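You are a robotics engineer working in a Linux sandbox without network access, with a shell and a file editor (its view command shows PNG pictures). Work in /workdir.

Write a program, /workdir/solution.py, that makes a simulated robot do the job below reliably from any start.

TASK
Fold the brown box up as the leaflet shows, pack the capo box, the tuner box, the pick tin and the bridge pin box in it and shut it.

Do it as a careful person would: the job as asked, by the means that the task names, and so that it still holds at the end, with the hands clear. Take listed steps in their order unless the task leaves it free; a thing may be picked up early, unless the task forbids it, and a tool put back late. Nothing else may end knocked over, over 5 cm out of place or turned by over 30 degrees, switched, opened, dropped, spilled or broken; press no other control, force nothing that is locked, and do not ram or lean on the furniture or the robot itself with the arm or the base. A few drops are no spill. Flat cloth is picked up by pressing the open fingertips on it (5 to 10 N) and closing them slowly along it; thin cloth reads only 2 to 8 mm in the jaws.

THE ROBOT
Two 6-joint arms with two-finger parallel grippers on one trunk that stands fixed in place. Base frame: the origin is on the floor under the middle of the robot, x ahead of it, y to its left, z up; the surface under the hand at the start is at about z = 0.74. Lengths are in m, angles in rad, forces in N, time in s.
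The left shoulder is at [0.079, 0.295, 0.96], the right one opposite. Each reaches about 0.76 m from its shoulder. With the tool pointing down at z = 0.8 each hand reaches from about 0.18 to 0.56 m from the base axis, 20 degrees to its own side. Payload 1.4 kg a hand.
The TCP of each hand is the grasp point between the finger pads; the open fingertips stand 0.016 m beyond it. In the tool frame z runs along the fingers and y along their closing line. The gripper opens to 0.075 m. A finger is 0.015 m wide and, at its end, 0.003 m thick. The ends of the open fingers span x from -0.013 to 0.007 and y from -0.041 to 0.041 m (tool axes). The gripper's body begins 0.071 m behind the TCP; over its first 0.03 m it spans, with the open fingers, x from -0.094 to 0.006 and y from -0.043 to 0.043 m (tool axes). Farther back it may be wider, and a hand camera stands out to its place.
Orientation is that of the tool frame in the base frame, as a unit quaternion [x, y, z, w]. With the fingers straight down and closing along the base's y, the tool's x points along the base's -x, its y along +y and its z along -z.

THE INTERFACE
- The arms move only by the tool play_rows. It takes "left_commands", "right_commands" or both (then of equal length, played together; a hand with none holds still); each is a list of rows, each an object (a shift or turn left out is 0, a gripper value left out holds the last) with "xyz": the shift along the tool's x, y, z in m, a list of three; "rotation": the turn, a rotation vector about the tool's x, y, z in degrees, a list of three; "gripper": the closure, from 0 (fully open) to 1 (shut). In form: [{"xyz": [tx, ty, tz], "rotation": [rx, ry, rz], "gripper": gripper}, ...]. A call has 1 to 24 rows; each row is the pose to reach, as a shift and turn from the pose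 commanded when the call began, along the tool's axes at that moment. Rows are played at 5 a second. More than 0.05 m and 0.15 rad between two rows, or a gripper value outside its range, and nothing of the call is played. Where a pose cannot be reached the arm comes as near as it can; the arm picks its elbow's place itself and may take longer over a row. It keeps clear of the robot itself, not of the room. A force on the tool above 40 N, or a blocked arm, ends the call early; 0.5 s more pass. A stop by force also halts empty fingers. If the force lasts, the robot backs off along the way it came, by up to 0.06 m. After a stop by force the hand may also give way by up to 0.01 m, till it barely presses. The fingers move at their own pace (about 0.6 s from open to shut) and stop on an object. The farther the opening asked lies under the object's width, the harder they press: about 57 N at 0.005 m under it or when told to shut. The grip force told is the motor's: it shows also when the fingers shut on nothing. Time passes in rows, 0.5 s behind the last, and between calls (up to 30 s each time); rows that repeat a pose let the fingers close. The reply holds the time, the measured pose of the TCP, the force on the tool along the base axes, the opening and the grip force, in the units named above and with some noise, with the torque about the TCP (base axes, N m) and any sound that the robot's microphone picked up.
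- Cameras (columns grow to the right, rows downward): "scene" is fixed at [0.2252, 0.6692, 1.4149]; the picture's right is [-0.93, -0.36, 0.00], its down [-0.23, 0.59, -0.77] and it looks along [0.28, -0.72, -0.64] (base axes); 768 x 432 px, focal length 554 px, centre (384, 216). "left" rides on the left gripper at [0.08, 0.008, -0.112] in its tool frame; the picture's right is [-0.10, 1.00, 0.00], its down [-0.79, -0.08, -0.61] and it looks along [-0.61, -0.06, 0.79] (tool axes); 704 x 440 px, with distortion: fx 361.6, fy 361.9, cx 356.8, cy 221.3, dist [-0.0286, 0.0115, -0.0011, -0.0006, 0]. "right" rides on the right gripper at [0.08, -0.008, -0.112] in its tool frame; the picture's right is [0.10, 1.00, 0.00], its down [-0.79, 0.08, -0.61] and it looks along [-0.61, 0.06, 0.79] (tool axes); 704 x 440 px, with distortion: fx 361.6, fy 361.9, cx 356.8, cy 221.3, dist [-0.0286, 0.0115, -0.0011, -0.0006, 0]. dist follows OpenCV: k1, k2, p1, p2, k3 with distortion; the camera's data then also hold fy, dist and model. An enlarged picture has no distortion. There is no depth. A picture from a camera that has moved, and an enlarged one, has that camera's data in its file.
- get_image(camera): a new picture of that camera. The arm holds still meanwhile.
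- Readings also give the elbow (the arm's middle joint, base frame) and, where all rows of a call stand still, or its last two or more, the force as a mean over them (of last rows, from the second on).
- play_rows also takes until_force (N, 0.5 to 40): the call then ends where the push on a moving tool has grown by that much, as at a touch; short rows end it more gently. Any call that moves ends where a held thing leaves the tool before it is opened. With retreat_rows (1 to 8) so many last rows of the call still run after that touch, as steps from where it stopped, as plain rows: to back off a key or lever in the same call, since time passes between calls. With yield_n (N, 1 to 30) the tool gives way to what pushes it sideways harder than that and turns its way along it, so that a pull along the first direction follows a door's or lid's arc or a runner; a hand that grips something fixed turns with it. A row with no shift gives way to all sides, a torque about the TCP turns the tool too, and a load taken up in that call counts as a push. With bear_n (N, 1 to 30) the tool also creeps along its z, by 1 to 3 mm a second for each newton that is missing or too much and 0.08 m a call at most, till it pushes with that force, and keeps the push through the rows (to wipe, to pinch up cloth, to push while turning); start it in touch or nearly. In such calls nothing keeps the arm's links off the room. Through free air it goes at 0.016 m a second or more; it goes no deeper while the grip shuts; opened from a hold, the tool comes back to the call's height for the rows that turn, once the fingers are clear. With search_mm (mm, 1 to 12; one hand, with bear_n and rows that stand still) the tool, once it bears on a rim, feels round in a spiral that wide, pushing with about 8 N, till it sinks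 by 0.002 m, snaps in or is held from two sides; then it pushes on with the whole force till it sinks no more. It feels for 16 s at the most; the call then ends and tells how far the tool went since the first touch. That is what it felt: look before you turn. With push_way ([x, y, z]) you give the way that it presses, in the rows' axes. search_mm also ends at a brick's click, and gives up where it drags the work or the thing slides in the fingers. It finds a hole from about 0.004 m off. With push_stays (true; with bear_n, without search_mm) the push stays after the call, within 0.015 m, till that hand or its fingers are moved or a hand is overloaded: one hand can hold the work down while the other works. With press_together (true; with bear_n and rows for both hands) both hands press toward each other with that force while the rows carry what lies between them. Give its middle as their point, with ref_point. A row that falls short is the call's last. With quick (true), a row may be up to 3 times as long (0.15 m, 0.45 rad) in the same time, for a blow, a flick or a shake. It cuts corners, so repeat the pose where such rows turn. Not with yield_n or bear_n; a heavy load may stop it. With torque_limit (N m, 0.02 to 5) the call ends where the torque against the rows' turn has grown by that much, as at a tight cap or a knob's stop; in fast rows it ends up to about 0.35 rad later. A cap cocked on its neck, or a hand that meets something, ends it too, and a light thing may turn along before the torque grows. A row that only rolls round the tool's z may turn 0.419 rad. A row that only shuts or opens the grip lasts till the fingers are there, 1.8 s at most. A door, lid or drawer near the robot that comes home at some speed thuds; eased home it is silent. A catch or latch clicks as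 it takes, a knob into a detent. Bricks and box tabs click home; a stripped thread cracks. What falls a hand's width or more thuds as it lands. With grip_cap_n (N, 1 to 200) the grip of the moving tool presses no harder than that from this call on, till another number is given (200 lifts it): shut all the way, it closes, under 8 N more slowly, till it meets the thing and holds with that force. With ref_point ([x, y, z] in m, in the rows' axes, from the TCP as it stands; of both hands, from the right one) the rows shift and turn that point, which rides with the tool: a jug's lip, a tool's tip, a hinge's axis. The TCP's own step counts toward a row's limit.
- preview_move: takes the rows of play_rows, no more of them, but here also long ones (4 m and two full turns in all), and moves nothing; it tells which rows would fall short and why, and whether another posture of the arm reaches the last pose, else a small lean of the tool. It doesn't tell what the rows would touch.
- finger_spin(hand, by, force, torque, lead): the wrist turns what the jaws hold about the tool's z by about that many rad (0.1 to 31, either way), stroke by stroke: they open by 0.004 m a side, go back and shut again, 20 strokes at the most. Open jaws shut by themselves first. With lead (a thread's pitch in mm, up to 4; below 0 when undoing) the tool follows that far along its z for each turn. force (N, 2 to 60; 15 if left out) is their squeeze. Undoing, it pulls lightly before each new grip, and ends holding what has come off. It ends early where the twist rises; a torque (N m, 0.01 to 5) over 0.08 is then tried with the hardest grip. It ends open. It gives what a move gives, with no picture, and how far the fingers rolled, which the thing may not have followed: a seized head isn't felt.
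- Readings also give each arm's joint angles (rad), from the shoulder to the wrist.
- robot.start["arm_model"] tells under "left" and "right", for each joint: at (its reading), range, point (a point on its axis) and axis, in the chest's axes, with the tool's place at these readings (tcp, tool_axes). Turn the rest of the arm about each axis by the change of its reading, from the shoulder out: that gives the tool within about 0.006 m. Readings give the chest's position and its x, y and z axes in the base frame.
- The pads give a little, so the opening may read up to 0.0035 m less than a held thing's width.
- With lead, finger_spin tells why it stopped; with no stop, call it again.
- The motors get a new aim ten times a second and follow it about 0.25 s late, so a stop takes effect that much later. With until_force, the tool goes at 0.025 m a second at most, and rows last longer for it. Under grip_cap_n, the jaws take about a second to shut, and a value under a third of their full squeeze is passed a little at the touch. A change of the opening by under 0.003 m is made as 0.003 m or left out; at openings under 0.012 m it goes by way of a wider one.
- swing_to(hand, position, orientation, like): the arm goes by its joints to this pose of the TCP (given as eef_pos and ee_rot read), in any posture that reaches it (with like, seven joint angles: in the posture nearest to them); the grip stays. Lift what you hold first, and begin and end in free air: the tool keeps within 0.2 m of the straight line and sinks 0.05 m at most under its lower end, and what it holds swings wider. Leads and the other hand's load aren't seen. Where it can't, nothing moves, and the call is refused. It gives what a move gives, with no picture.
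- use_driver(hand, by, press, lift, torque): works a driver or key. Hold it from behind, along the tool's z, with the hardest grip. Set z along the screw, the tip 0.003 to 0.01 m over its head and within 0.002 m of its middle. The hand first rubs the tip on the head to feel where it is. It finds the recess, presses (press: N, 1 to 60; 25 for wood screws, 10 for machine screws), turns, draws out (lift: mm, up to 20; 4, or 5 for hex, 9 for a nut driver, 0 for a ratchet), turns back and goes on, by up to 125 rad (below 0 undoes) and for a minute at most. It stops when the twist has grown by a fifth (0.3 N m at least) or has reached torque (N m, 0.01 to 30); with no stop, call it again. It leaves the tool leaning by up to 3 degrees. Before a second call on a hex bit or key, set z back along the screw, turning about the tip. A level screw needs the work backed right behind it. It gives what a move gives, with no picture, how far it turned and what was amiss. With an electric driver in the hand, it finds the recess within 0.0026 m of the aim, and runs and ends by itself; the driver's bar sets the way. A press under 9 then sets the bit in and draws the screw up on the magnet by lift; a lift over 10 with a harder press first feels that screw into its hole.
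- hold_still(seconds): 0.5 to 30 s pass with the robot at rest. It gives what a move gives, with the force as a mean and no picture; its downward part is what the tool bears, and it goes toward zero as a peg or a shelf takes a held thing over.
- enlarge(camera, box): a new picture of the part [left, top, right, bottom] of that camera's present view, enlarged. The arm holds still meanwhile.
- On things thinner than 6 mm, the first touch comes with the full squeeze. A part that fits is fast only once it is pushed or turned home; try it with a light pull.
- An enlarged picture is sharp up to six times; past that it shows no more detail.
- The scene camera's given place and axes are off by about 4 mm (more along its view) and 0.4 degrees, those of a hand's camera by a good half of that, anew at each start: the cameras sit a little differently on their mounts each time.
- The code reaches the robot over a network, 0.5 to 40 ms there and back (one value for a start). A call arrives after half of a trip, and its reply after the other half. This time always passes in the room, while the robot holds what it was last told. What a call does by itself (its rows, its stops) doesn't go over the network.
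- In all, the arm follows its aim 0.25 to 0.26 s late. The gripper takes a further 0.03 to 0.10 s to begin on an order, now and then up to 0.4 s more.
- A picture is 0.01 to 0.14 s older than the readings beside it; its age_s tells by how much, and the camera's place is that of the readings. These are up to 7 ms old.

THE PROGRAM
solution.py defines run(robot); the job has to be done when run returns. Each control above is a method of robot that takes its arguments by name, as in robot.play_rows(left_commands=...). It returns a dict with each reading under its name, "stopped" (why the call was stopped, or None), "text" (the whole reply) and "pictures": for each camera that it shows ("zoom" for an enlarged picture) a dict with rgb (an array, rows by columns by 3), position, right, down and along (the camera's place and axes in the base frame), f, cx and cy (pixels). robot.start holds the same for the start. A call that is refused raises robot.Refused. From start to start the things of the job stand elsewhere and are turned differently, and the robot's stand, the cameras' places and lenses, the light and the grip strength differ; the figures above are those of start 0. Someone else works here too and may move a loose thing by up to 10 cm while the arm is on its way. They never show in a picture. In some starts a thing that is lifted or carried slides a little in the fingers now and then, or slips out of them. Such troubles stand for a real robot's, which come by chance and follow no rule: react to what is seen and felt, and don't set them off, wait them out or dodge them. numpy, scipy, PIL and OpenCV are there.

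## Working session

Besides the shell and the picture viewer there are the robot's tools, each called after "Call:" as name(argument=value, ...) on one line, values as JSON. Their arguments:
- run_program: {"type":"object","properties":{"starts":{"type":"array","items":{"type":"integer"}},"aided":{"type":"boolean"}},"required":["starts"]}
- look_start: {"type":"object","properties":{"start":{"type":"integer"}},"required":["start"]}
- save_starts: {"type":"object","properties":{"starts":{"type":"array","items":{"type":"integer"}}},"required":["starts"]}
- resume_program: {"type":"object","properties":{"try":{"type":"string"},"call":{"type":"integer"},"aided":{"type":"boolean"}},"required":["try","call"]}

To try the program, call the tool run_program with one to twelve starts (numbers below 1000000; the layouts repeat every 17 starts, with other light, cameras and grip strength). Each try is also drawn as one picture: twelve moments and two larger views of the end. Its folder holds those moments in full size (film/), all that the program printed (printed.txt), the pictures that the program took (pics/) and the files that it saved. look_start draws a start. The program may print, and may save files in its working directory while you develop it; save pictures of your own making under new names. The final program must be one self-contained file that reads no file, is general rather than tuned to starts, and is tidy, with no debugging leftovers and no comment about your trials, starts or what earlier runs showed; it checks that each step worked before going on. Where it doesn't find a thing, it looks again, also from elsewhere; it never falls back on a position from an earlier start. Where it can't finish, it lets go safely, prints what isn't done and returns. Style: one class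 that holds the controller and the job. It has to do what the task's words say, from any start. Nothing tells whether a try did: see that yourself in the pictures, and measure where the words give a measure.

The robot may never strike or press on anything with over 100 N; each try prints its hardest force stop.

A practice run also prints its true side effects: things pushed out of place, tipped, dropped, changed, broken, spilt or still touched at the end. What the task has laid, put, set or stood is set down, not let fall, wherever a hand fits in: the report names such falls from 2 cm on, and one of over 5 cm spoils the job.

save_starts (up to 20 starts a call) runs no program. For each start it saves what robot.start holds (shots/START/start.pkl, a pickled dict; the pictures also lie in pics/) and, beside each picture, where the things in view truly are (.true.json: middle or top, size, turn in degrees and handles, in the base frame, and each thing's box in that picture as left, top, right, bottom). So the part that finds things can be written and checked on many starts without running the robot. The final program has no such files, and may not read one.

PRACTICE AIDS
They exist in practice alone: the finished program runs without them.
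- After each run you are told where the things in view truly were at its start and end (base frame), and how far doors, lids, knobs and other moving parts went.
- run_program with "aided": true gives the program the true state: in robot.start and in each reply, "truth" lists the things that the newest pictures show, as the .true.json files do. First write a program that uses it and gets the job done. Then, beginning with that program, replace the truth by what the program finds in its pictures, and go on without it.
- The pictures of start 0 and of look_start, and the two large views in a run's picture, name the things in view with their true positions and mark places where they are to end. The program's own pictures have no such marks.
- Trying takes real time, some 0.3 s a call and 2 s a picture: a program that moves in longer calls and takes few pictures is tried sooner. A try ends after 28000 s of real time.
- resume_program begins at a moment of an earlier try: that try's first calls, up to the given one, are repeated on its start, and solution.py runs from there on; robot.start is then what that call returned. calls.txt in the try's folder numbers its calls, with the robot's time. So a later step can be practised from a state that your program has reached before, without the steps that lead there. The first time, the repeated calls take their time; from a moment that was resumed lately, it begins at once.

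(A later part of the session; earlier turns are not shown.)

```bash
cd /workdir; ls; ls fin src tools; cat fin/1geo.py
```

```text
__pycache__
fin
pics
runs
shots
solution.py
src
start0
tmp
tools
fin:
1geo.py

src:
base.py
dev0.py
dev1.py
dev2.py
exp1.py
exp10.py
exp11.py
exp12.py
exp13.py
exp14.py
exp15.py
exp16.py
exp17.py
exp18.py
exp19.py
exp2.py
exp20.py
exp21.py
exp22.py
exp23.py
exp24.py
exp25.py
exp26.py
exp27.py
exp28.py
exp29.py
exp3.py
exp30.py
exp31.py
exp32.py
exp33.py
exp4.py
exp5.py
exp6.py
exp7.py
exp8.py
exp9.py
model.py
ops.py

tools:
cal0.py
calfit.py
calfit2.py
clearfit.py
dry.py
dryall.py
end.py
flatfit.py
grip.py
lagfit.py
leaf.py
lib.py
mk.sh
mont.py
top.py
"""Folds the brown mailer box as its leaflet shows, packs the four small things into it and shuts it.

The arms are first calibrated on the flat blank. After every step both hand cameras look at the box,
and a model of its fifteen panels is fitted to the pictures; that tells where the box is and what is
left to do.

Box frame: u runs from the front wall to the lid, v to the left, z up from the table. Spots on the box
are given in mm, poses in m, folds in degrees. Moves are written for the left hand (s = 1) and are
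mirrored for the right one (s = -1).
"""
import cv2
import numpy as np
from scipy.ndimage import map_coordinates
from scipy.optimize import least_squares
from scipy.spatial.transform import Rotation

# ---------------------------------------------------------------------------------------- the robot
HAND = {1: "left", -1: "right"}
TABLE = 0.74
DOWN = np.diag([-1.0, 1.0, -1.0])
MIRROR = np.diag([1.0, -1.0, 1.0, 1.0])
LIMITS = np.array([(-2.583, 3.019), (-1.536, 2.059), (0.035, 3.054), (-1.536, 1.536), (0.035, 3.107), (-2.059, 2.059)])
# The soft joints: stiffness (N m/rad), friction and sag (a fixed part and a part per N m), play and flex (per N m).
GAIN = np.array([80.0, 80, 80, 10, 10, 10])
STICK = np.radians([(0.26, 0.33, 0.75, 0.57, 0.55, 0.62), (0, 0.09, 0, 0.3, 0.9, 0)])
SAG = np.radians([(0.05, 0.15, -0.08, -0.1, 0.05, 0.05), (0, -0.03, 0, 0, -0.4, 0)])
PLAY = np.radians([0.17, 0.06, 0.02, 0.05, 0.04, 0.03])
FLEX = np.radians([0, 0.1, 0.05, 0.5, 0.4, 0])
MASSES = ((1.47, (0, 0, 0.13)), (0.98, (0.12, 0, 0.05)), (0.47, (0.03, 0, -0.05)), (0.4, (0, 0, 0)), (0.7, (-0.04, 0, -0.09)))
OPEN = 0.075
TIP = np.array([0.0005, 0, 0.015])
# A finger from tip to root (mm): the tool's z, the x of its far edge, its thickness.
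FINGER = np.array([(15, -5, 2.5), (-12, -29, 6), (-33, -52, 14), (-44, -72, 20), (-52, -94, 24), (-62, -94, 24)])
# Capsules round an arm (mm): link, both ends, radius, and whether it rides on the fingers.
SHELL = ((4, (3, 1, 12), (0, 12, -52), 8, 1), (4, (-3, 1, 12), (-88, 12, -52), 8, 1), (4, (2, 12, -62), (-90, 12, -62), 14, 1),
         (4, (-44, -22, -80), (-44, 22, -80), 26, 0), (4, (-44, 0, -95), (-44, 0, -170), 32, 0),
         (4, (-44, 0, -123), (80, 0, -121), 9, 0), (4, (86, 0, -119), (88, 0, -122), 22, 0),
         (2, (-8, 0, 0), (9, 0, -60), 46, 0), (2, (6, 0, -50), (68, 0, -77), 37, 0), (1, (0, 0, 60), (250, 0, 62), 42, 0))

# ------------------------------------------------------------------------------------------ the box
HALF = 1.4  # half the card's thickness; the creases lie at that depth
# Panel: its parent, a point and the axis of their crease, its outline on the flat blank (left half, or left one of a pair).
PANELS = {
    "floor": (None, None, None, [(-69.1, 0), (-69.1, 86.5), (69, 86.5), (69, 0)]),
    "front": ("floor", (-69.1, 0), (0, 1), [(-69.1, 0), (-69.1, 86.6), (-114.1, 86.6), (-114.1, 0)]),
    "top": ("front", (-114.1, 0), (0, 1), [(-114.1, 0), (-114.1, 82.6), (-120.9, 82.6), (-120.9, 0)]),
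    "inner": ("top", (-120.9, 0), (0, 1), [(-120.9, 0), (-120.9, 82.6), (-162.3, 79.7), (-162.3, 64.5), (-165.2, 63),
                                           (-165.2, 31), (-162.3, 29), (-162.3, 0)]),
    "back": ("floor", (69, 0), (0, -1), [(69, 0), (69, 85.2), (114, 85.2), (114, 0)]),
    "lid": ("back", (114, 0), (0, -1), [(114, 0), (114, 81.8), (240, 81.8), (240, 0)]),
    "tuck": ("lid", (240, 0), (0, -1), [(240, 0), (240, 76.1), (276, 63.8), (276, 0)]),
    "side": ("floor", (0, 86.5), (1, 0), [(-65.7, 86.5), (-65.7, 130), (65.7, 130), (65.7, 86.5)]),
    "fear": ("side", (-65.7, 0), (0, 1), [(-65.7, 88.7), (-123.3, 88.7), (-123.3, 118.2), (-103.5, 128.1), (-65.7, 128.1)]),
    "bear": ("side", (65.7, 0), (0, -1), [(65.7, 88.7), (117.1, 88.7), (117.1, 118.2), (97.3, 128.1), (65.7, 128.1)]),
    "wing": ("lid", (0, 81.8), (1, 0), [(119.7, 81.8), (121.4, 87.5), (126, 94.1), (134.3, 101.9), (145.7, 109.7),
                                        (159.2, 116.9), (219.2, 116.9), (233, 81.8)]),
}
PARTS = [(name, s) for name, panel in PANELS.items() for s in ((1, -1) if panel[3][0][1] else (0,))]
CREASES = PARTS[1:]


# ----------------------------------------------------------------------------------------- geometry
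def turn(vector):
    return cv2.Rodrigues(np.array(vector, float))[0]


def rot(axis, deg):
    return turn(np.radians(deg) * np.eye(3)["xyz".index(axis)])


def rotvec(r):
    return Rotation.from_matrix(r).as_rotvec()


def pose(p=(0, 0, 0), r=np.eye(3)):
    t = np.eye(4)
    t[:3, :3], t[:3, 3] = r, p
    return t


def inv(t):
    return pose(-t[:3, :3].T @ t[:3, 3], t[:3, :3].T)


def carry(t, points):
    return np.asarray(points, float) @ t[:3, :3].T + t[:3, 3]


def nudged(t, step):
    return t @ pose(step[:3], turn(step[3:6]))


def between(a, b):
    """Shift and turn from one pose to another, along the first one's axes."""
    d = inv(a) @ b
    return np.r_[d[:3, 3], rotvec(d[:3, :3])]


def blend(a, b, share):
    return nudged(a, share * between(a, b))


def lying(x, y, yaw):
    return pose((x, y, TABLE), rot("z", yaw))


def mirrored(s, t):
    return MIRROR @ t @ MIRROR if s < 0 else t


def lean(side=0, front=0, spin=0):
    """Axes of a left hand that leans to its own side and to the front; spin 90 turns its camera to its own side."""
    return rot("y", -front) @ rot("x", -side) @ rot("z", -spin) @ DOWN


def at(spot, axes, point=TIP):
    """The tool pose with these axes that puts a point of the tool on a spot (mm)."""
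    return pose(np.array(spot) / 1000 - axes @ point, axes)


def moved(t, u=0, v=0, z=0):
    return pose(np.array([u, v, z]) / 1000) @ t


def drawn_back(t, mm):
    return t @ pose((0, 0, -mm / 1000))


def links(s, q):
    """Frames of upper arm, forearm, wrist, palm and tool for an arm's six joint angles."""
    d = np.degrees(q)
    upper = pose((0.06, 0.3 * s, 0.96), rot("z", -s * d[0])) @ pose((0.02, 0, 0), rot("y", d[1]))
    fore = upper @ pose((0, 0, 0.264), rot("y", d[2] - 90))
    wrist = fore @ pose((0.245, 0, 0.06), rot("y", d[3] - 90))
    palm = wrist @ pose((0, 0, -0.074), rot("x", s * (d[4] - 90)))
    return upper, fore, wrist, palm, palm @ pose(r=rot("z", s * d[5])) @ pose((-0.044, 0, -0.1663), DOWN)


def joints_for(s, t):
    """Joint angles for a tool pose, and their least margin (rad) to a limit; below 0 it is out of reach."""
    w = carry(t, (-0.044, 0, -0.1663)) - (0.06, 0.3 * s, 0.96)
    bearing = np.arctan2(w[1], w[0])
    m = rot("z", -np.degrees(bearing)) @ t[:3, :3] @ DOWN
    pitch, yaw, roll = np.arctan2(m[0, 2], m[2, 2]), -np.arcsin(np.clip(m[1, 2], -1, 1)), np.arctan2(m[1, 0], m[1, 1])
    x, z = np.hypot(w[0], w[1]) - 0.02 + 0.074 * np.sin(pitch), w[2] + 0.074 * np.cos(pitch)
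    a, b, span = 0.264, np.hypot(0.245, 0.06), np.hypot(x, z)
    bend = np.arccos(np.clip((span ** 2 - a * a - b * b) / (2 * a * b), -1, 1))
    shoulder = np.arctan2(x, z) - np.arctan2(b * np.sin(bend), a + b * np.cos(bend))
    elbow = bend + np.arctan2(0.06, 0.245)
    q = np.array([-s * bearing, shoulder, elbow, pitch + np.pi - shoulder - elbow, np.pi / 2 + s * yaw, s * roll])
    return q, min((q - LIMITS[:, 0]).min(), (LIMITS[:, 1] - q).min(), 5 * (a + b - 0.012 - span))


def within(s, q):
    """The tool pose at these joint angles, cut to what the arm can take."""
    return links(s, np.clip(q, LIMITS[:, 0] + (0.01, 0.01, 0.55, 0.01, 0.05, 0.01), LIMITS[:, 1] - 0.01))[-1]


def torques(s, q, push=np.zeros(6)):
    """Joint torques of the arm's own weight, and those that make a force and moment at the fingertips."""
    frames = upper, fore, wrist, palm, tool = links(s, q)
    points = np.array([(0.06, 0.3 * s, 0.96), upper[:3, 3], fore[:3, 3], wrist[:3, 3], palm[:3, 3], palm[:3, 3]])
    axes = np.array([(0, 0, -s), upper[:3, 1], upper[:3, 1], upper[:3, 1], s * palm[:3, 0], s * palm[:3, 2]])
    weight = np.zeros(6)
    for i, (frame, (mass, middle)) in enumerate(zip(frames, MASSES)):
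        arm = carry(frame, middle) - points
        weight[:i + 2] -= 9.81 * mass * (axes[:, 0] * arm[:, 1] - axes[:, 1] * arm[:, 0])[:i + 2]
    return weight, np.cross(axes, carry(tool, TIP) - points) @ push[:3] + axes @ push[3:]


def finger_points(gap, which=(1, -1)):
    """Points along the fingers' edges, in the tool frame."""
    z = np.r_[np.arange(15, -33, -1.0), np.arange(-33, -63, -3.0)]
    far, thick = (np.interp(-z, -FINGER[:, 0], FINGER[:, k]) for k in (1, 2))
    return np.vstack([np.column_stack([x + 0 * z, side * (gap * 500 + depth), z])
                      for side in which for x in (6, far, (6 + far) / 2) for depth in (0 * z, thick)]) / 1000


def shell(s, q, gap):
    """Ends and radii of the capsules round an arm."""
    frames = links(s, q)
    parts = [(carry(frames[link], (np.array([a, b]) + (0, rides * gap * 500, 0)) * (1, side, 1) / 1000), radius / 1000)
             for link, a, b, radius, rides in SHELL for side in (1, -1)[:1 + rides]]
    return np.array([part[0] for part in parts]), np.array([part[1] for part in parts])


def folded(name, folds):
    """Carries the flat blank's points of a (left) panel to their place at these folds."""
    parent, point, axis, _ = PANELS[name]
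    if parent is None:
        return np.eye(4)
    p, r = np.array([*point, HALF]) / 1000, turn(np.radians(folds.get(name, 0)) * np.array([*axis, 0]))
    return folded(parent, folds) @ pose(p - r @ p, r)


def outline(name):
    points = np.array(PANELS[name][3], float)
    return points if points[0, 1] else np.vstack([points[1:-1], points[-2:0:-1] * (1, -1)])


def inside(polygon, points):
    a, b, x, y = polygon, np.roll(polygon, -1, 0), points[:, :1], points[:, 1:2]
    edge = a[:, 0] + (y - a[:, 1]) * (b[:, 0] - a[:, 0]) / (b[:, 1] - a[:, 1] + 1e-12)
    return (((a[:, 1] > y) != (b[:, 1] > y)) & (x < edge)).sum(1) % 2 == 1


def standoff(name, folds, points):
    """How far (mm) the nearest of these points stands off a panel's outer face."""
    local = carry(inv(folded(name, folds)), points) * 1000
    return -local[inside(outline(name), local), 2].max(initial=-99)


def against(name, folds, spot, axes, gap=0.0, finger=0, clear=0.0):
    """The tool pose with a fingertip over a spot of a panel, and that finger just touching the panel's outer face."""
    frame = folded(name, folds)
    t = frame @ at((*spot, 0), frame[:3, :3].T @ axes, TIP + (0, finger * (gap / 2 + 0.001), 0))
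    off = standoff(name, folds, carry(t, finger_points(gap, (finger,) if finger else (1, -1))))
    return moved(t, *frame[:3, 2] * (min(off, 0) - clear))


def inward(name, folds):
    """The way (box frame) in which a push folds a panel further."""
    return folded(name, folds)[:3, 2]


def panel_frames(box, folds):
    """Frames of all panels, from the box's pose and the angles of its creases."""
    sides = {s: {name: angle for (name, side), angle in folds.items() if side in (0, s)} for s in (1, 0, -1)}
    return [box @ (MIRROR if s < 0 else np.eye(4)) @ folded(name, sides[s]) for name, s in PARTS]


def rim(name):
    """Points round a panel's edge (m) and the outward directions there."""
    corners, points, ways = outline(name), [], []
    for a, b in zip(corners, np.roll(corners, -1, 0)):
        length = np.linalg.norm(b - a)
        way = np.array([a[1] - b[1], b[0] - a[0]]) / length
        way *= -1 if inside(corners, ((a + b) / 2 + 0.2 * way)[None])[0] else 1
        for share in np.arange(2.5, length - 2, 4) / length:
            points.append((*(a + share * (b - a)), HALF))
            ways.append((*way, 0))
    return np.array(points) / 1000, np.array(ways)


OUTLINES = [outline(name) for name, _ in PARTS]
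CORNERS = [np.column_stack([corners, np.full(len(corners), HALF)]) / 1000 for corners in OUTLINES]
RIMS = [rim(name) for name, _ in PARTS]


# ----------------------------------------------------------------------------------------- pictures
def camera_pose(picture):
    u, _, v = np.linalg.svd(np.column_stack([picture[axis] for axis in ("right", "down", "along")]))
    return pose(picture["position"], u @ v)


def pixels(view, points):
    local = carry(inv(view["pose"]), points)
    return local[..., :2] / np.maximum(local[..., 2:], 0.01) * view["focal"] + view["centre"]


def rays(view, spots):
    return np.column_stack([(spots - view["centre"]) / view["focal"], np.ones(len(spots))]) @ view["pose"][:3, :3].T


def sample(image, spots):
    return map_coordinates(image, [spots[..., 1], spots[..., 0]], order=1)


def fill(mask, spots, value=1):
    cv2.fillPoly(mask, [np.round(np.clip(spots, -4000, 4000) * 8).astype(np.int32)], value, shift=3)


def hull(spots):
    return cv2.convexHull(spots.astype(np.float32))[:, 0]


def view_of(picture, where):
    """A picture without distortion, its colours told against the green mat's, and how like card each pixel is."""
    focal, centre = np.array([picture["f"], picture.get("fy") or picture["f"]]), np.array([picture["cx"], picture["cy"]])
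    rgb = np.asarray(picture["rgb"], np.float32)
    if picture.get("dist") is not None:
        rgb = cv2.undistort(rgb, np.vstack([np.column_stack([np.diag(focal), centre]), (0, 0, 1)]), np.array(picture["dist"]))
    rgb = cv2.GaussianBlur(rgb, (0, 0), 0.8) + 4
    hue, light = np.log(rgb[..., ::2] / rgb[..., 1:2]), rgb.mean(2)
    mat = hue[(hue.mean(2) < -0.075) & (hue.mean(2) > -0.2) & (abs(hue[..., 0] + 0.08) < 0.13) & (light > 60)]
    hue -= np.median(mat, 0) if len(mat) > 2000 else (-0.1, -0.12)
    depth = np.clip((hue - (0.24, -0.12)) @ (0.16, -0.26) / 0.093, 0, 1)
    off = np.linalg.norm(hue - (0.24, -0.12) - depth[..., None] * (0.16, -0.26), axis=2)
    card = np.clip((0.12 - off) / 0.05, -1, 1) * (light > 38)
    return dict(pose=where, focal=focal, centre=centre, hue=hue, light=light, card=card.astype(np.float32), free=np.ones_like(light))


def hits(frames, origin, ways):
    """How far along each ray every panel is met."""
    found = np.full((len(frames), len(ways)), np.inf)
    for k, (frame, corners) in enumerate(zip(frames, OUTLINES)):
        start, way = carry(inv(frame), origin) * 1000, ways @ frame[:3, :3] * 1000
        far = (HALF - start[2]) / (way[:, 2] + 1e-9)
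        met = (far > 0) & inside(corners + 0.4 * np.sign(corners - corners.mean(0)), start + far[:, None] * way)
        found[k, met] = far[met]
    return found


def covered(views, frames):
    """How well the panels' shadows in the pictures cover the card and nothing else."""
    corners, total = [carry(frame, points) for frame, points in zip(frames, CORNERS)], 0
    for view in views:
        card = view["card"][::2, ::2]
        mask = np.zeros(card.shape, np.uint8)
        for spots in np.split(pixels(view, np.vstack(corners)) / 2, np.cumsum([len(c) for c in corners])[:-1]):
            fill(mask, spots)
        total += cv2.sumElems(cv2.multiply(card, mask, dtype=cv2.CV_32F))[0]
    return total


def contour(view, frames, reach):
    """The model's outline in a picture: panel and place of each point, its normal, and where card ends near it (else nan)."""
    owner = np.concatenate([np.full(len(points), k) for k, (points, _) in enumerate(RIMS)])
    local, ways = (np.vstack(part) for part in zip(*RIMS))
    axes, origins = np.array(frames)[owner, :3, :3], np.array(frames)[owner, :3, 3]

    def seen(points):
        return pixels(view, np.einsum("nij,nj->ni", axes, points) + origins)
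    middle = seen(local)
    along = seen(local + np.cross(ways, (0, 0, 0.001))) - middle
    normal = along[:, ::-1] * (1, -1) / np.linalg.norm(along, axis=1)[:, None]
    normal *= np.sign(((seen(local + 0.001 * ways) - middle) * normal).sum(1))[:, None]
    local[:, 2] += np.sign(((seen(local + (0, 0, 0.001)) - middle) * normal).sum(1)) * HALF / 1000
    spots = seen(local)
    keep = np.all([sample(view["free"], spots + d * normal) > 0.99 for d in (-4, 0, 4)], 0)
    for d in (1.5, 4):
        keep &= np.isinf(hits(frames, view["pose"][:3, 3], rays(view, spots + d * normal)).min(0))
    owner, local, spots, normal = owner[keep], local[keep], spots[keep], normal[keep]
    steps = np.arange(-reach - 3, reach + 3.1, 0.5)
    line = spots[:, None] + steps[:, None] * normal[:, None]
    red, card, steps = sample(view["hue"][..., 0], line), sample(view["card"], line), steps[6:-6]
    drop = (red[:, 4:-8] - red[:, 8:-4]) * (card[:, :-12] > -0.5) * (card[:, 12:] < 0)
    best = np.argmax(drop * np.exp(-0.5 * (steps / reach) ** 2), 1)
    near = np.maximum(drop, 0) ** 2 * (abs(steps - steps[best, None]) < 1.6)
    shift = np.where(near.max(1, initial=0) > 0.07 ** 2, near @ steps / (near.sum(1) + 1e-9), np.nan)
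    return owner, local, normal, spots + shift[:, None] * normal


def misses(view, frames, marks):
    """How far (pixels) the model's outline points lie off the edges that were found for them."""
    owner, local, normal, found = marks
    frames = np.array(frames)[owner]
    return ((pixels(view, np.einsum("nij,nj->ni", frames[:, :3, :3], local) + frames[:, :3, 3]) - found) * normal).sum(1)


def fitted(model, start, spread, reaches):
    """Fits the numbers of a model (they give views and panel frames) to the edges.

    Gives the numbers, their inverse covariance in units of the spread, and each panel's share of outline found."""
    x = np.zeros(len(start))
    for reach in reaches:
        views, frames = model(start + x * spread)
        marks = [contour(view, frames, reach) for view in views]

        def errors(numbers):
            views, frames = model(start + numbers * spread)
            return np.concatenate([misses(view, frames, mark) for view, mark in zip(views, marks)])
        error = errors(x)
        found = np.isfinite(error)
        slope = np.column_stack([errors(x + 0.01 * e) - error for e in np.eye(len(x))])[found] / 0.01
        error, step = error[found], np.zeros(len(x))
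        for _ in range(6):
            weight = 1 / (max(0.6, reach / 5) ** 2 + (error + slope @ step) ** 2) / 2
            sureness = (slope.T * weight) @ slope + np.eye(len(x))
            step = -np.linalg.solve(sureness, slope.T @ (weight * error) + x)
        x += step
    owner, good = np.concatenate([mark[0] for mark in marks]), abs(np.nan_to_num(errors(x), nan=9)) < 1.5
    return start + x * spread, sureness, [np.bincount(owner, share, len(PARTS)) for share in (good, None)]


def find_blank(view):
    """Where the flat blank lies by one picture: x, y, yaw, and the share of it that is seen to match."""
    cell, best = 0.004, (0.4, 0, 0, -1)
    x, y = np.meshgrid(np.arange(-0.15, 1.0, cell), np.arange(-0.65, 0.65, cell), indexing="ij")
    table = sample(view["card"], pixels(view, np.dstack([x, y, np.full_like(x, TABLE + 0.003)])))
    for yaw in np.arange(-44, 45, 2):
        shape = np.zeros((161, 161), np.uint8)
        for frame, corners in zip(panel_frames(lying(0, 0, yaw), {}), CORNERS):
            fill(shape, carry(frame, corners)[:, 1::-1] / cell + 80)
        score = cv2.matchTemplate(table, 2 * shape.astype(np.float32) - cv2.dilate(shape, np.ones((13, 13))), cv2.TM_CCORR)
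        i, j = np.unravel_index(score.argmax(), score.shape)
        if score[i, j] / shape.sum() > best[3]:
            best = (x[i + 80, 0], y[0, j + 80], yaw, score[i, j] / shape.sum())
    return best
```

```bash
cd /workdir; cat src/dev2.py
```

```text
STICK = np.radians([[0.26, 0.33, 0.75, 0.57, 0.55, 0.62], [0, 0.09, 0, 0.3, 0.9, 0]])
SAG = np.radians([[0.05, 0.15, -0.08, -0.1, 0.05, 0.05], [0, -0.03, 0, 0, -0.4, 0]])
LASH = np.radians([-0.17, -0.06, -0.02, -0.05, -0.04, -0.03])
FLEX = np.radians([0, 0.1, 0.05, 0.5, 0.4, 0])
GAIN = np.array([80, 80, 80, 10, 10, 10.0])
TIP = np.array([0.0005, 0, 0.015])
CAL0 = {'left': [[0.01275, -0.02509, 0.00631, 0.02494, 0.02654, -0.01897], [-5e-05, -0.00113, 0.00199, 0.00314, -0.00107, -0.00063], [0.00971, -0.0019, -0.00374, 0.0, -0.0, -0.0]], 'right': [[0.00687, -0.02951, 0.00623, -0.00826, 0.03288, -0.04183], [0.00081, -0.00036, -0.00152, 0.00329, -0.00371, -0.00402], [0.00022, 0.00516, -0.00303, -0.0, -0.0, 0.0]]}


def axes(hand, q):
    """Points on the six joint axes and their directions."""
    s = SIDE[hand]
    upper, fore, wrist, palm, tool = links(hand, q)
    points = np.array([(0.06, 0.3 * s, 0.96), upper[:3, 3], fore[:3, 3], wrist[:3, 3], palm[:3, 3], palm[:3, 3]])
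    return points, np.array([(0, 0, -s), upper[:3, 1], upper[:3, 1], upper[:3, 1], s * palm[:3, 0], s * palm[:3, 2]])


def jacobian(hand, q, point):
    points, dirs = axes(hand, q)
    return np.cross(dirs, point - points).T


def weight(hand, q):
    """Torque of the arm's own weight about each joint."""
    torque = np.zeros(6)
    parts = ((1.47, (0, 0, 0.13)), (0.98, (0.12, 0, 0.05)), (0.47, (0.03, 0, -0.05)), (0.4, (0, 0, 0)), (0.7, (-0.04, 0, -0.09)))
    points, dirs = axes(hand, q)
    for i, (frame, (mass, middle)) in enumerate(zip(links(hand, q), parts)):
        torque[:i + 2] -= 9.81 * mass * np.cross(dirs, carry(frame, middle) - points)[:i + 2, 2]
    return torque


def within(hand, q):
    """The tool pose at these joint angles, cut to what the arm can take."""
    return links(hand, np.clip(q, LIMITS[:, 0] + (0.01, 0.01, 0.55, 0.01, 0.05, 0.01), LIMITS[:, 1] - 0.01))[-1]


def off_plate(t, gap):
    """How far the hand stays from the zone round the robot's base plate."""
    body = [(x, y, z) for x in (-0.094, 0.006) for y in (-0.043, 0.043) for z in (-0.071, -0.1)] + [(x, y, -0.12 + z) for x in (0.066, 0.11) for y in (-0.02, 0.02) for z in (-0.02, 0.02)]
    p = carry(t, np.vstack([finger_points(gap)[::3], body]))
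    return np.maximum(p[:, 0] - 0.166, p[:, 2] - 0.875).min()


class Arms:
    def __init__(self, robot):
        self.robot = robot
        self.last = robot.start
        self.cal = {h: np.array(CAL0[h]) for h in SIDE}
        self.cmd = {h: links(h, self.q(h))[-1] for h in SIDE}
        self.goal = {h: self.true(h) for h in SIDE}
        self.push = {h: np.zeros(3) for h in SIDE}
        self.gap = {h: self.last[h + "_finger_gap"] for h in SIDE}
        self.log = []

    def q(self, hand):
        return np.delete(np.array(self.last[hand + "_joint angles"]), 2)

    def lag(self, hand):
        return joints_for(hand, self.cmd[hand])[0] - self.q(hand)

    def true(self, hand):
        q, c, lag = self.q(hand), self.cal[hand], self.lag(hand)
        return pose(c[2, :3]) @ links(hand, q + c[0] + FLEX * weight(hand, q) + LASH * np.tanh(lag / 0.003))[-1]

    def motor(self, hand, t):
        c = self.cal[hand]
        q, margin = joints_for(hand, pose(-c[2, :3]) @ t)
        return q - c[0] - FLEX * weight(hand, q), margin

    def swing(self, hand, t):
        q, m = self.motor(hand, t)
        if m < 0: print("swing out of reach", hand, q.round(2), m)
        c = links(hand, q)[-1]
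        self.last = self.robot.swing_to(hand=hand, position=c[:3, 3].tolist(), orientation=Rotation.from_matrix(c[:3, :3]).as_quat().tolist(), like=np.insert(q, 2, 0).tolist())
        self.cmd[hand], self.goal[hand], self.push[hand] = c, t.copy(), np.zeros(3)

    def play(self, rows, gaps=None, **options):
        gaps, k = gaps or {}, 0
        while k < len(next(iter(rows.values()))):
            steps = [inv(r[k - 1] if k else self.cmd[h]) @ r[k] for h, r in rows.items()]
            if max(max(np.linalg.norm(d[:3, 3]) / 0.048, np.linalg.norm(rotvec(d[:3, :3])) / 0.147) for d in steps) < 1:
                k += 1
                continue
            for h, r in rows.items():
                r.insert(k, blend(r[k - 1] if k else self.cmd[h], r[k], 0.5))
            for g in gaps.values():
                g.insert(k, g[max(k - 1, 0)])
        i = 0
        while i < len(next(iter(rows.values()))):
            call = {}
            for h in rows:
                ds = [inv(self.cmd[h]) @ t for t in rows[h][i:i + 24]]
                call[h + "_commands"] = [{"xyz": d[:3, 3].tolist(), "rotation": np.degrees(rotvec(d[:3, :3])).tolist()} for d in ds]
                if gaps and h in gaps:
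                    for row, g in zip(call[h + "_commands"], gaps[h][i:i + 24]):
                        row["gripper"] = float(np.clip(1 - g / 0.075, 0, 1))
                self.cmd[h] = rows[h][i:i + 24][-1]
            self.last = self.robot.play_rows(**call, **options)
            if "short by" in self.last["text"]: raise SystemExit(print("  SHORT", [l for l in self.last["text"].split("\n") if "short" in l]))
            for l in self.last["text"].split("\n"):
                if any(w in l for w in ("click", "sound", "thud", "heard")): print("  >>", l)
            if self.last["stopped"]:
                print("  stopped:", self.last["stopped"][:70])
                for h in SIDE:
                    self.cmd[h] = links(h, self.q(h))[-1]
                if "left the tool" in self.last["stopped"]:
                    i += int(self.last["stopped"].split()[3]) - 1
                    return self.play({h: r[i:] for h, r in rows.items()}, {h: g[i:] for h, g in gaps.items()}, **options)
                if not options: raise SystemExit
                for h in rows:
                    self.goal[h] = self.true(h)
                return False
            i += 24
        return True

    def move(self, step=0.015, turn=0.09, rest=0, **paths):
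        """Each path is a list of way points: a pose, or a dict with pose, push (N) and gap (m)."""
        states = {}
        for h, path in paths.items():
            states[h] = [dict(pose=self.goal[h], push=np.resize(np.r_[self.push[h], 0, 0, 0], 6), gap=self.gap[h])]
            for w in path if isinstance(path, list) else [path]:
                states[h].append({**states[h][-1], **(w if isinstance(w, dict) else {"pose": w})})
                states[h][-1]["push"] = np.r_[states[h][-1]["push"], 0, 0, 0][:6]
        legs = max(len(p) for p in states.values())
        states = {h: p + [p[-1]] * (legs - len(p)) for h, p in states.items()}
        fine = {h: [] for h in states}
        for i in range(legs - 1):
            n = 1
            for p in states.values():
                d = inv(p[i]["pose"]) @ p[i + 1]["pose"]
                n = max(n, np.linalg.norm(d[:3, 3]) / step, np.linalg.norm(rotvec(d[:3, :3])) / turn, np.linalg.norm(np.subtract(p[i]["push"], p[i + 1]["push"])) / 2, abs(p[i]["gap"] - p[i + 1]["gap"]) / 0.025)
            n = int(np.ceil(n - 1e-6))
            for h, p in states.items():
                for s in np.arange(1, n + 1) / n:
                    fine[h].append((blend(p[i]["pose"], p[i + 1]["pose"], s), (1 - s) * np.array(p[i]["push"]) + s * np.array(p[i + 1]["push"]), (1 - s) * p[i]["gap"] + s * p[i + 1]["gap"]))
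        rows, gaps = {}, {}
        for h, way in fine.items():
            rows[h], before, lead, worst = [], self.q(h), np.zeros(6), 1
            for t, push, gap in way:
                q, margin = self.motor(h, t)
                worst = min(worst, margin)
                d = q - before
                lead = np.where(abs(d) > 0.0015, np.sign(d), 0.5 * lead)
                before = np.where(abs(d) > 0.0015, q, before)
                bend = (jacobian(h, q, carry(t, TIP)).T @ push[:3] + axes(h, q)[1] @ push[3:]) / GAIN
                load = weight(h, q)
                stick, held = STICK[0] + STICK[1] * abs(load), q + bend + SAG[0] + SAG[1] * load
                rows[h].append(within(h, held + lead * (0.9 * stick - LASH)))
            if worst < 0: print("  !! out of reach", h, round(worst, 3))
            rows[h] += [within(h, held + 0.6 * lead * stick)] * rest
            if any(abs(w[2] - self.gap[h]) > 1e-6 for w in way):
                gaps[h] = [w[2] for w in way] + [way[-1][2]] * rest
            self.goal[h], self.push[h], self.gap[h] = way[-1]
        n = len(next(iter(rows.values())))
        c = [apart(*[shell(h, joints_for(h, fine[h][min(k, len(fine[h]) - 1)][0] if h in rows else self.goal[h])[0], gaps[h][k] if h in gaps else self.gap[h]) for h in SIDE]) for k in range(n)]
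        self.log.append((min(c), min(joints_for(h, w[0])[1] for h in fine for w in fine[h]), min(off_plate(t, max(w[2] for w in fine[h])) for h in rows for t in rows[h])))
        if min(c) < 0.004: print("  !! arms close %.0f at row %d of %d" % (min(c) * 1000, np.argmin(c) + 1, n))
        return self.play(rows, gaps)

    def settle(self, *hands, tol=0.001):
        for i in range(5):
            rows = {}
            for h in hands:
                if np.linalg.norm(carry(self.true(h), TIP) - carry(self.goal[h], TIP)) > tol:
                    q, now = self.motor(h, self.goal[h])[0], self.motor(h, self.true(h))[0]
                    d, load, lag = q - now, weight(h, q), self.lag(h)
                    edge = np.maximum(np.sign(d) * (SAG[0] + SAG[1] * load) + 0.85 * (STICK[0] + STICK[1] * abs(load)), np.sign(d) * lag)
                    rows[h] = [within(h, self.q(h) + np.where(abs(d) > 0.001, d + np.sign(d) * edge, lag))]
            if not rows: break
            self.play(rows)
        return i

    def tell(self, hand, label=""):
        t = inv(self.B) @ self.true(hand)
        e = carry(t, TIP) - carry(inv(self.B) @ self.goal[hand], TIP)
        print("%s %s tip %s err %s lag %s F %s" % (label, hand[0], (carry(t, TIP) * 1000).round(1), (e * 1000).round(1), np.degrees(self.lag(hand)).round(1), self.last[hand + "_force"]))

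    def state(self, label=""):
        out = []
        for t in self.last.get("truth", []):
            if t["name"] == "brown box":
                out.append("box %s %s tilt %s" % (t["centre"], t["yaw"], t["tilt"]))
            elif "now" in t:
                if abs(t["now"]) > 1: out.append("%s=%d" % ("".join(w[0] for w in t["name"].split()[2:]), round(t["now"])))
        print(label, "t=%.0f" % self.last["time"], " ".join(out[:1] + sorted(out[1:])))

    def at(self, p, r, tip=TIP):
        """Tool pose with the fingertip at p (mm) and the axes r, in the box frame."""
        return self.B @ pose(np.array(p) / 1000 - r @ tip, r)

    def sync(self):
        """Box frame from the truth (aided runs)."""
        T = {t["name"]: t for t in self.last["truth"]}
        b = T["brown box"]
        self.B = pose((*b["centre"][:2], 0.74), rot("z", b["yaw"] + 90))

    def P(self, s, t):
        """A pose of the box frame, mirrored for s = -1, in the base frame."""
        return self.B @ (t if s > 0 else MIRROR @ t @ MIRROR)

    def F(self, s, f):
        return (np.reshape(np.array(f) * (1, s, 1, s, 1, s)[:len(f)], (-1, 3)) @ self.B[:3, :3].T).ravel()

    def zoom(self, p=(0, 0, 20), w=300):
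        c = self.robot.start["pictures"]["scene"] if "scene" in self.robot.start["pictures"] else SCENE0
        d = carry(self.B, np.array(p) / 1000) - c["position"]; z = d @ c["along"]
        x, y = c["cx"] + c["f"] * (d @ c["right"]) / z, c["cy"] + c["f"] * (d @ c["down"]) / z
        x, y = np.clip(x, w / 2, 768 - w / 2), np.clip(y, w * .28, 432 - w * .28)
        self.last = {**self.last, **self.robot.enlarge(camera="scene", box=[int(x - w / 2), int(y - w * .28), int(x + w / 2), int(y + w * .28)])}

SCENE0 = {"position": np.array([0.2252, 0.6692, 1.4149]), "right": np.array([-0.9328, -0.3603, 0.0]), "down": np.array([-0.2297, 0.5947, -0.7705]), "along": np.array([0.2776, -0.7187, -0.6375]), "f": 553.6, "cx": 384.0, "cy": 216.0}


def save(a, name):
    if "dry" in a.last: return
    import pickle
    pickle.dump({k: v for k, v in vars(a).items() if k not in ("robot", "last")}, open("state_%s.pkl" % name, "wb"))
    print("saved", name, "at t=%.1f" % a.last["time"])


def load(a, path):
    import pickle
    vars(a).update(pickle.load(open("/workdir/runs/" + path, "rb")))


def angle(a, name):
    return ([t["now"] for t in a.last["truth"] if t["name"].endswith(name)] + [np.nan])[0]



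def at(p, r, tip=TIP):
    return pose(np.array(p) / 1000 - r @ np.array(tip), r)


def lean(side=0, front=0, spin=0):
    """Tool axes for the left hand: its body leans to its own side and to the front of the box; spin 90 turns the camera to its own side."""
    return rot("y", -front) @ rot("x", -side) @ rot("z", -spin) @ DOWN


HAND = {1: "left", -1: "right"}
```

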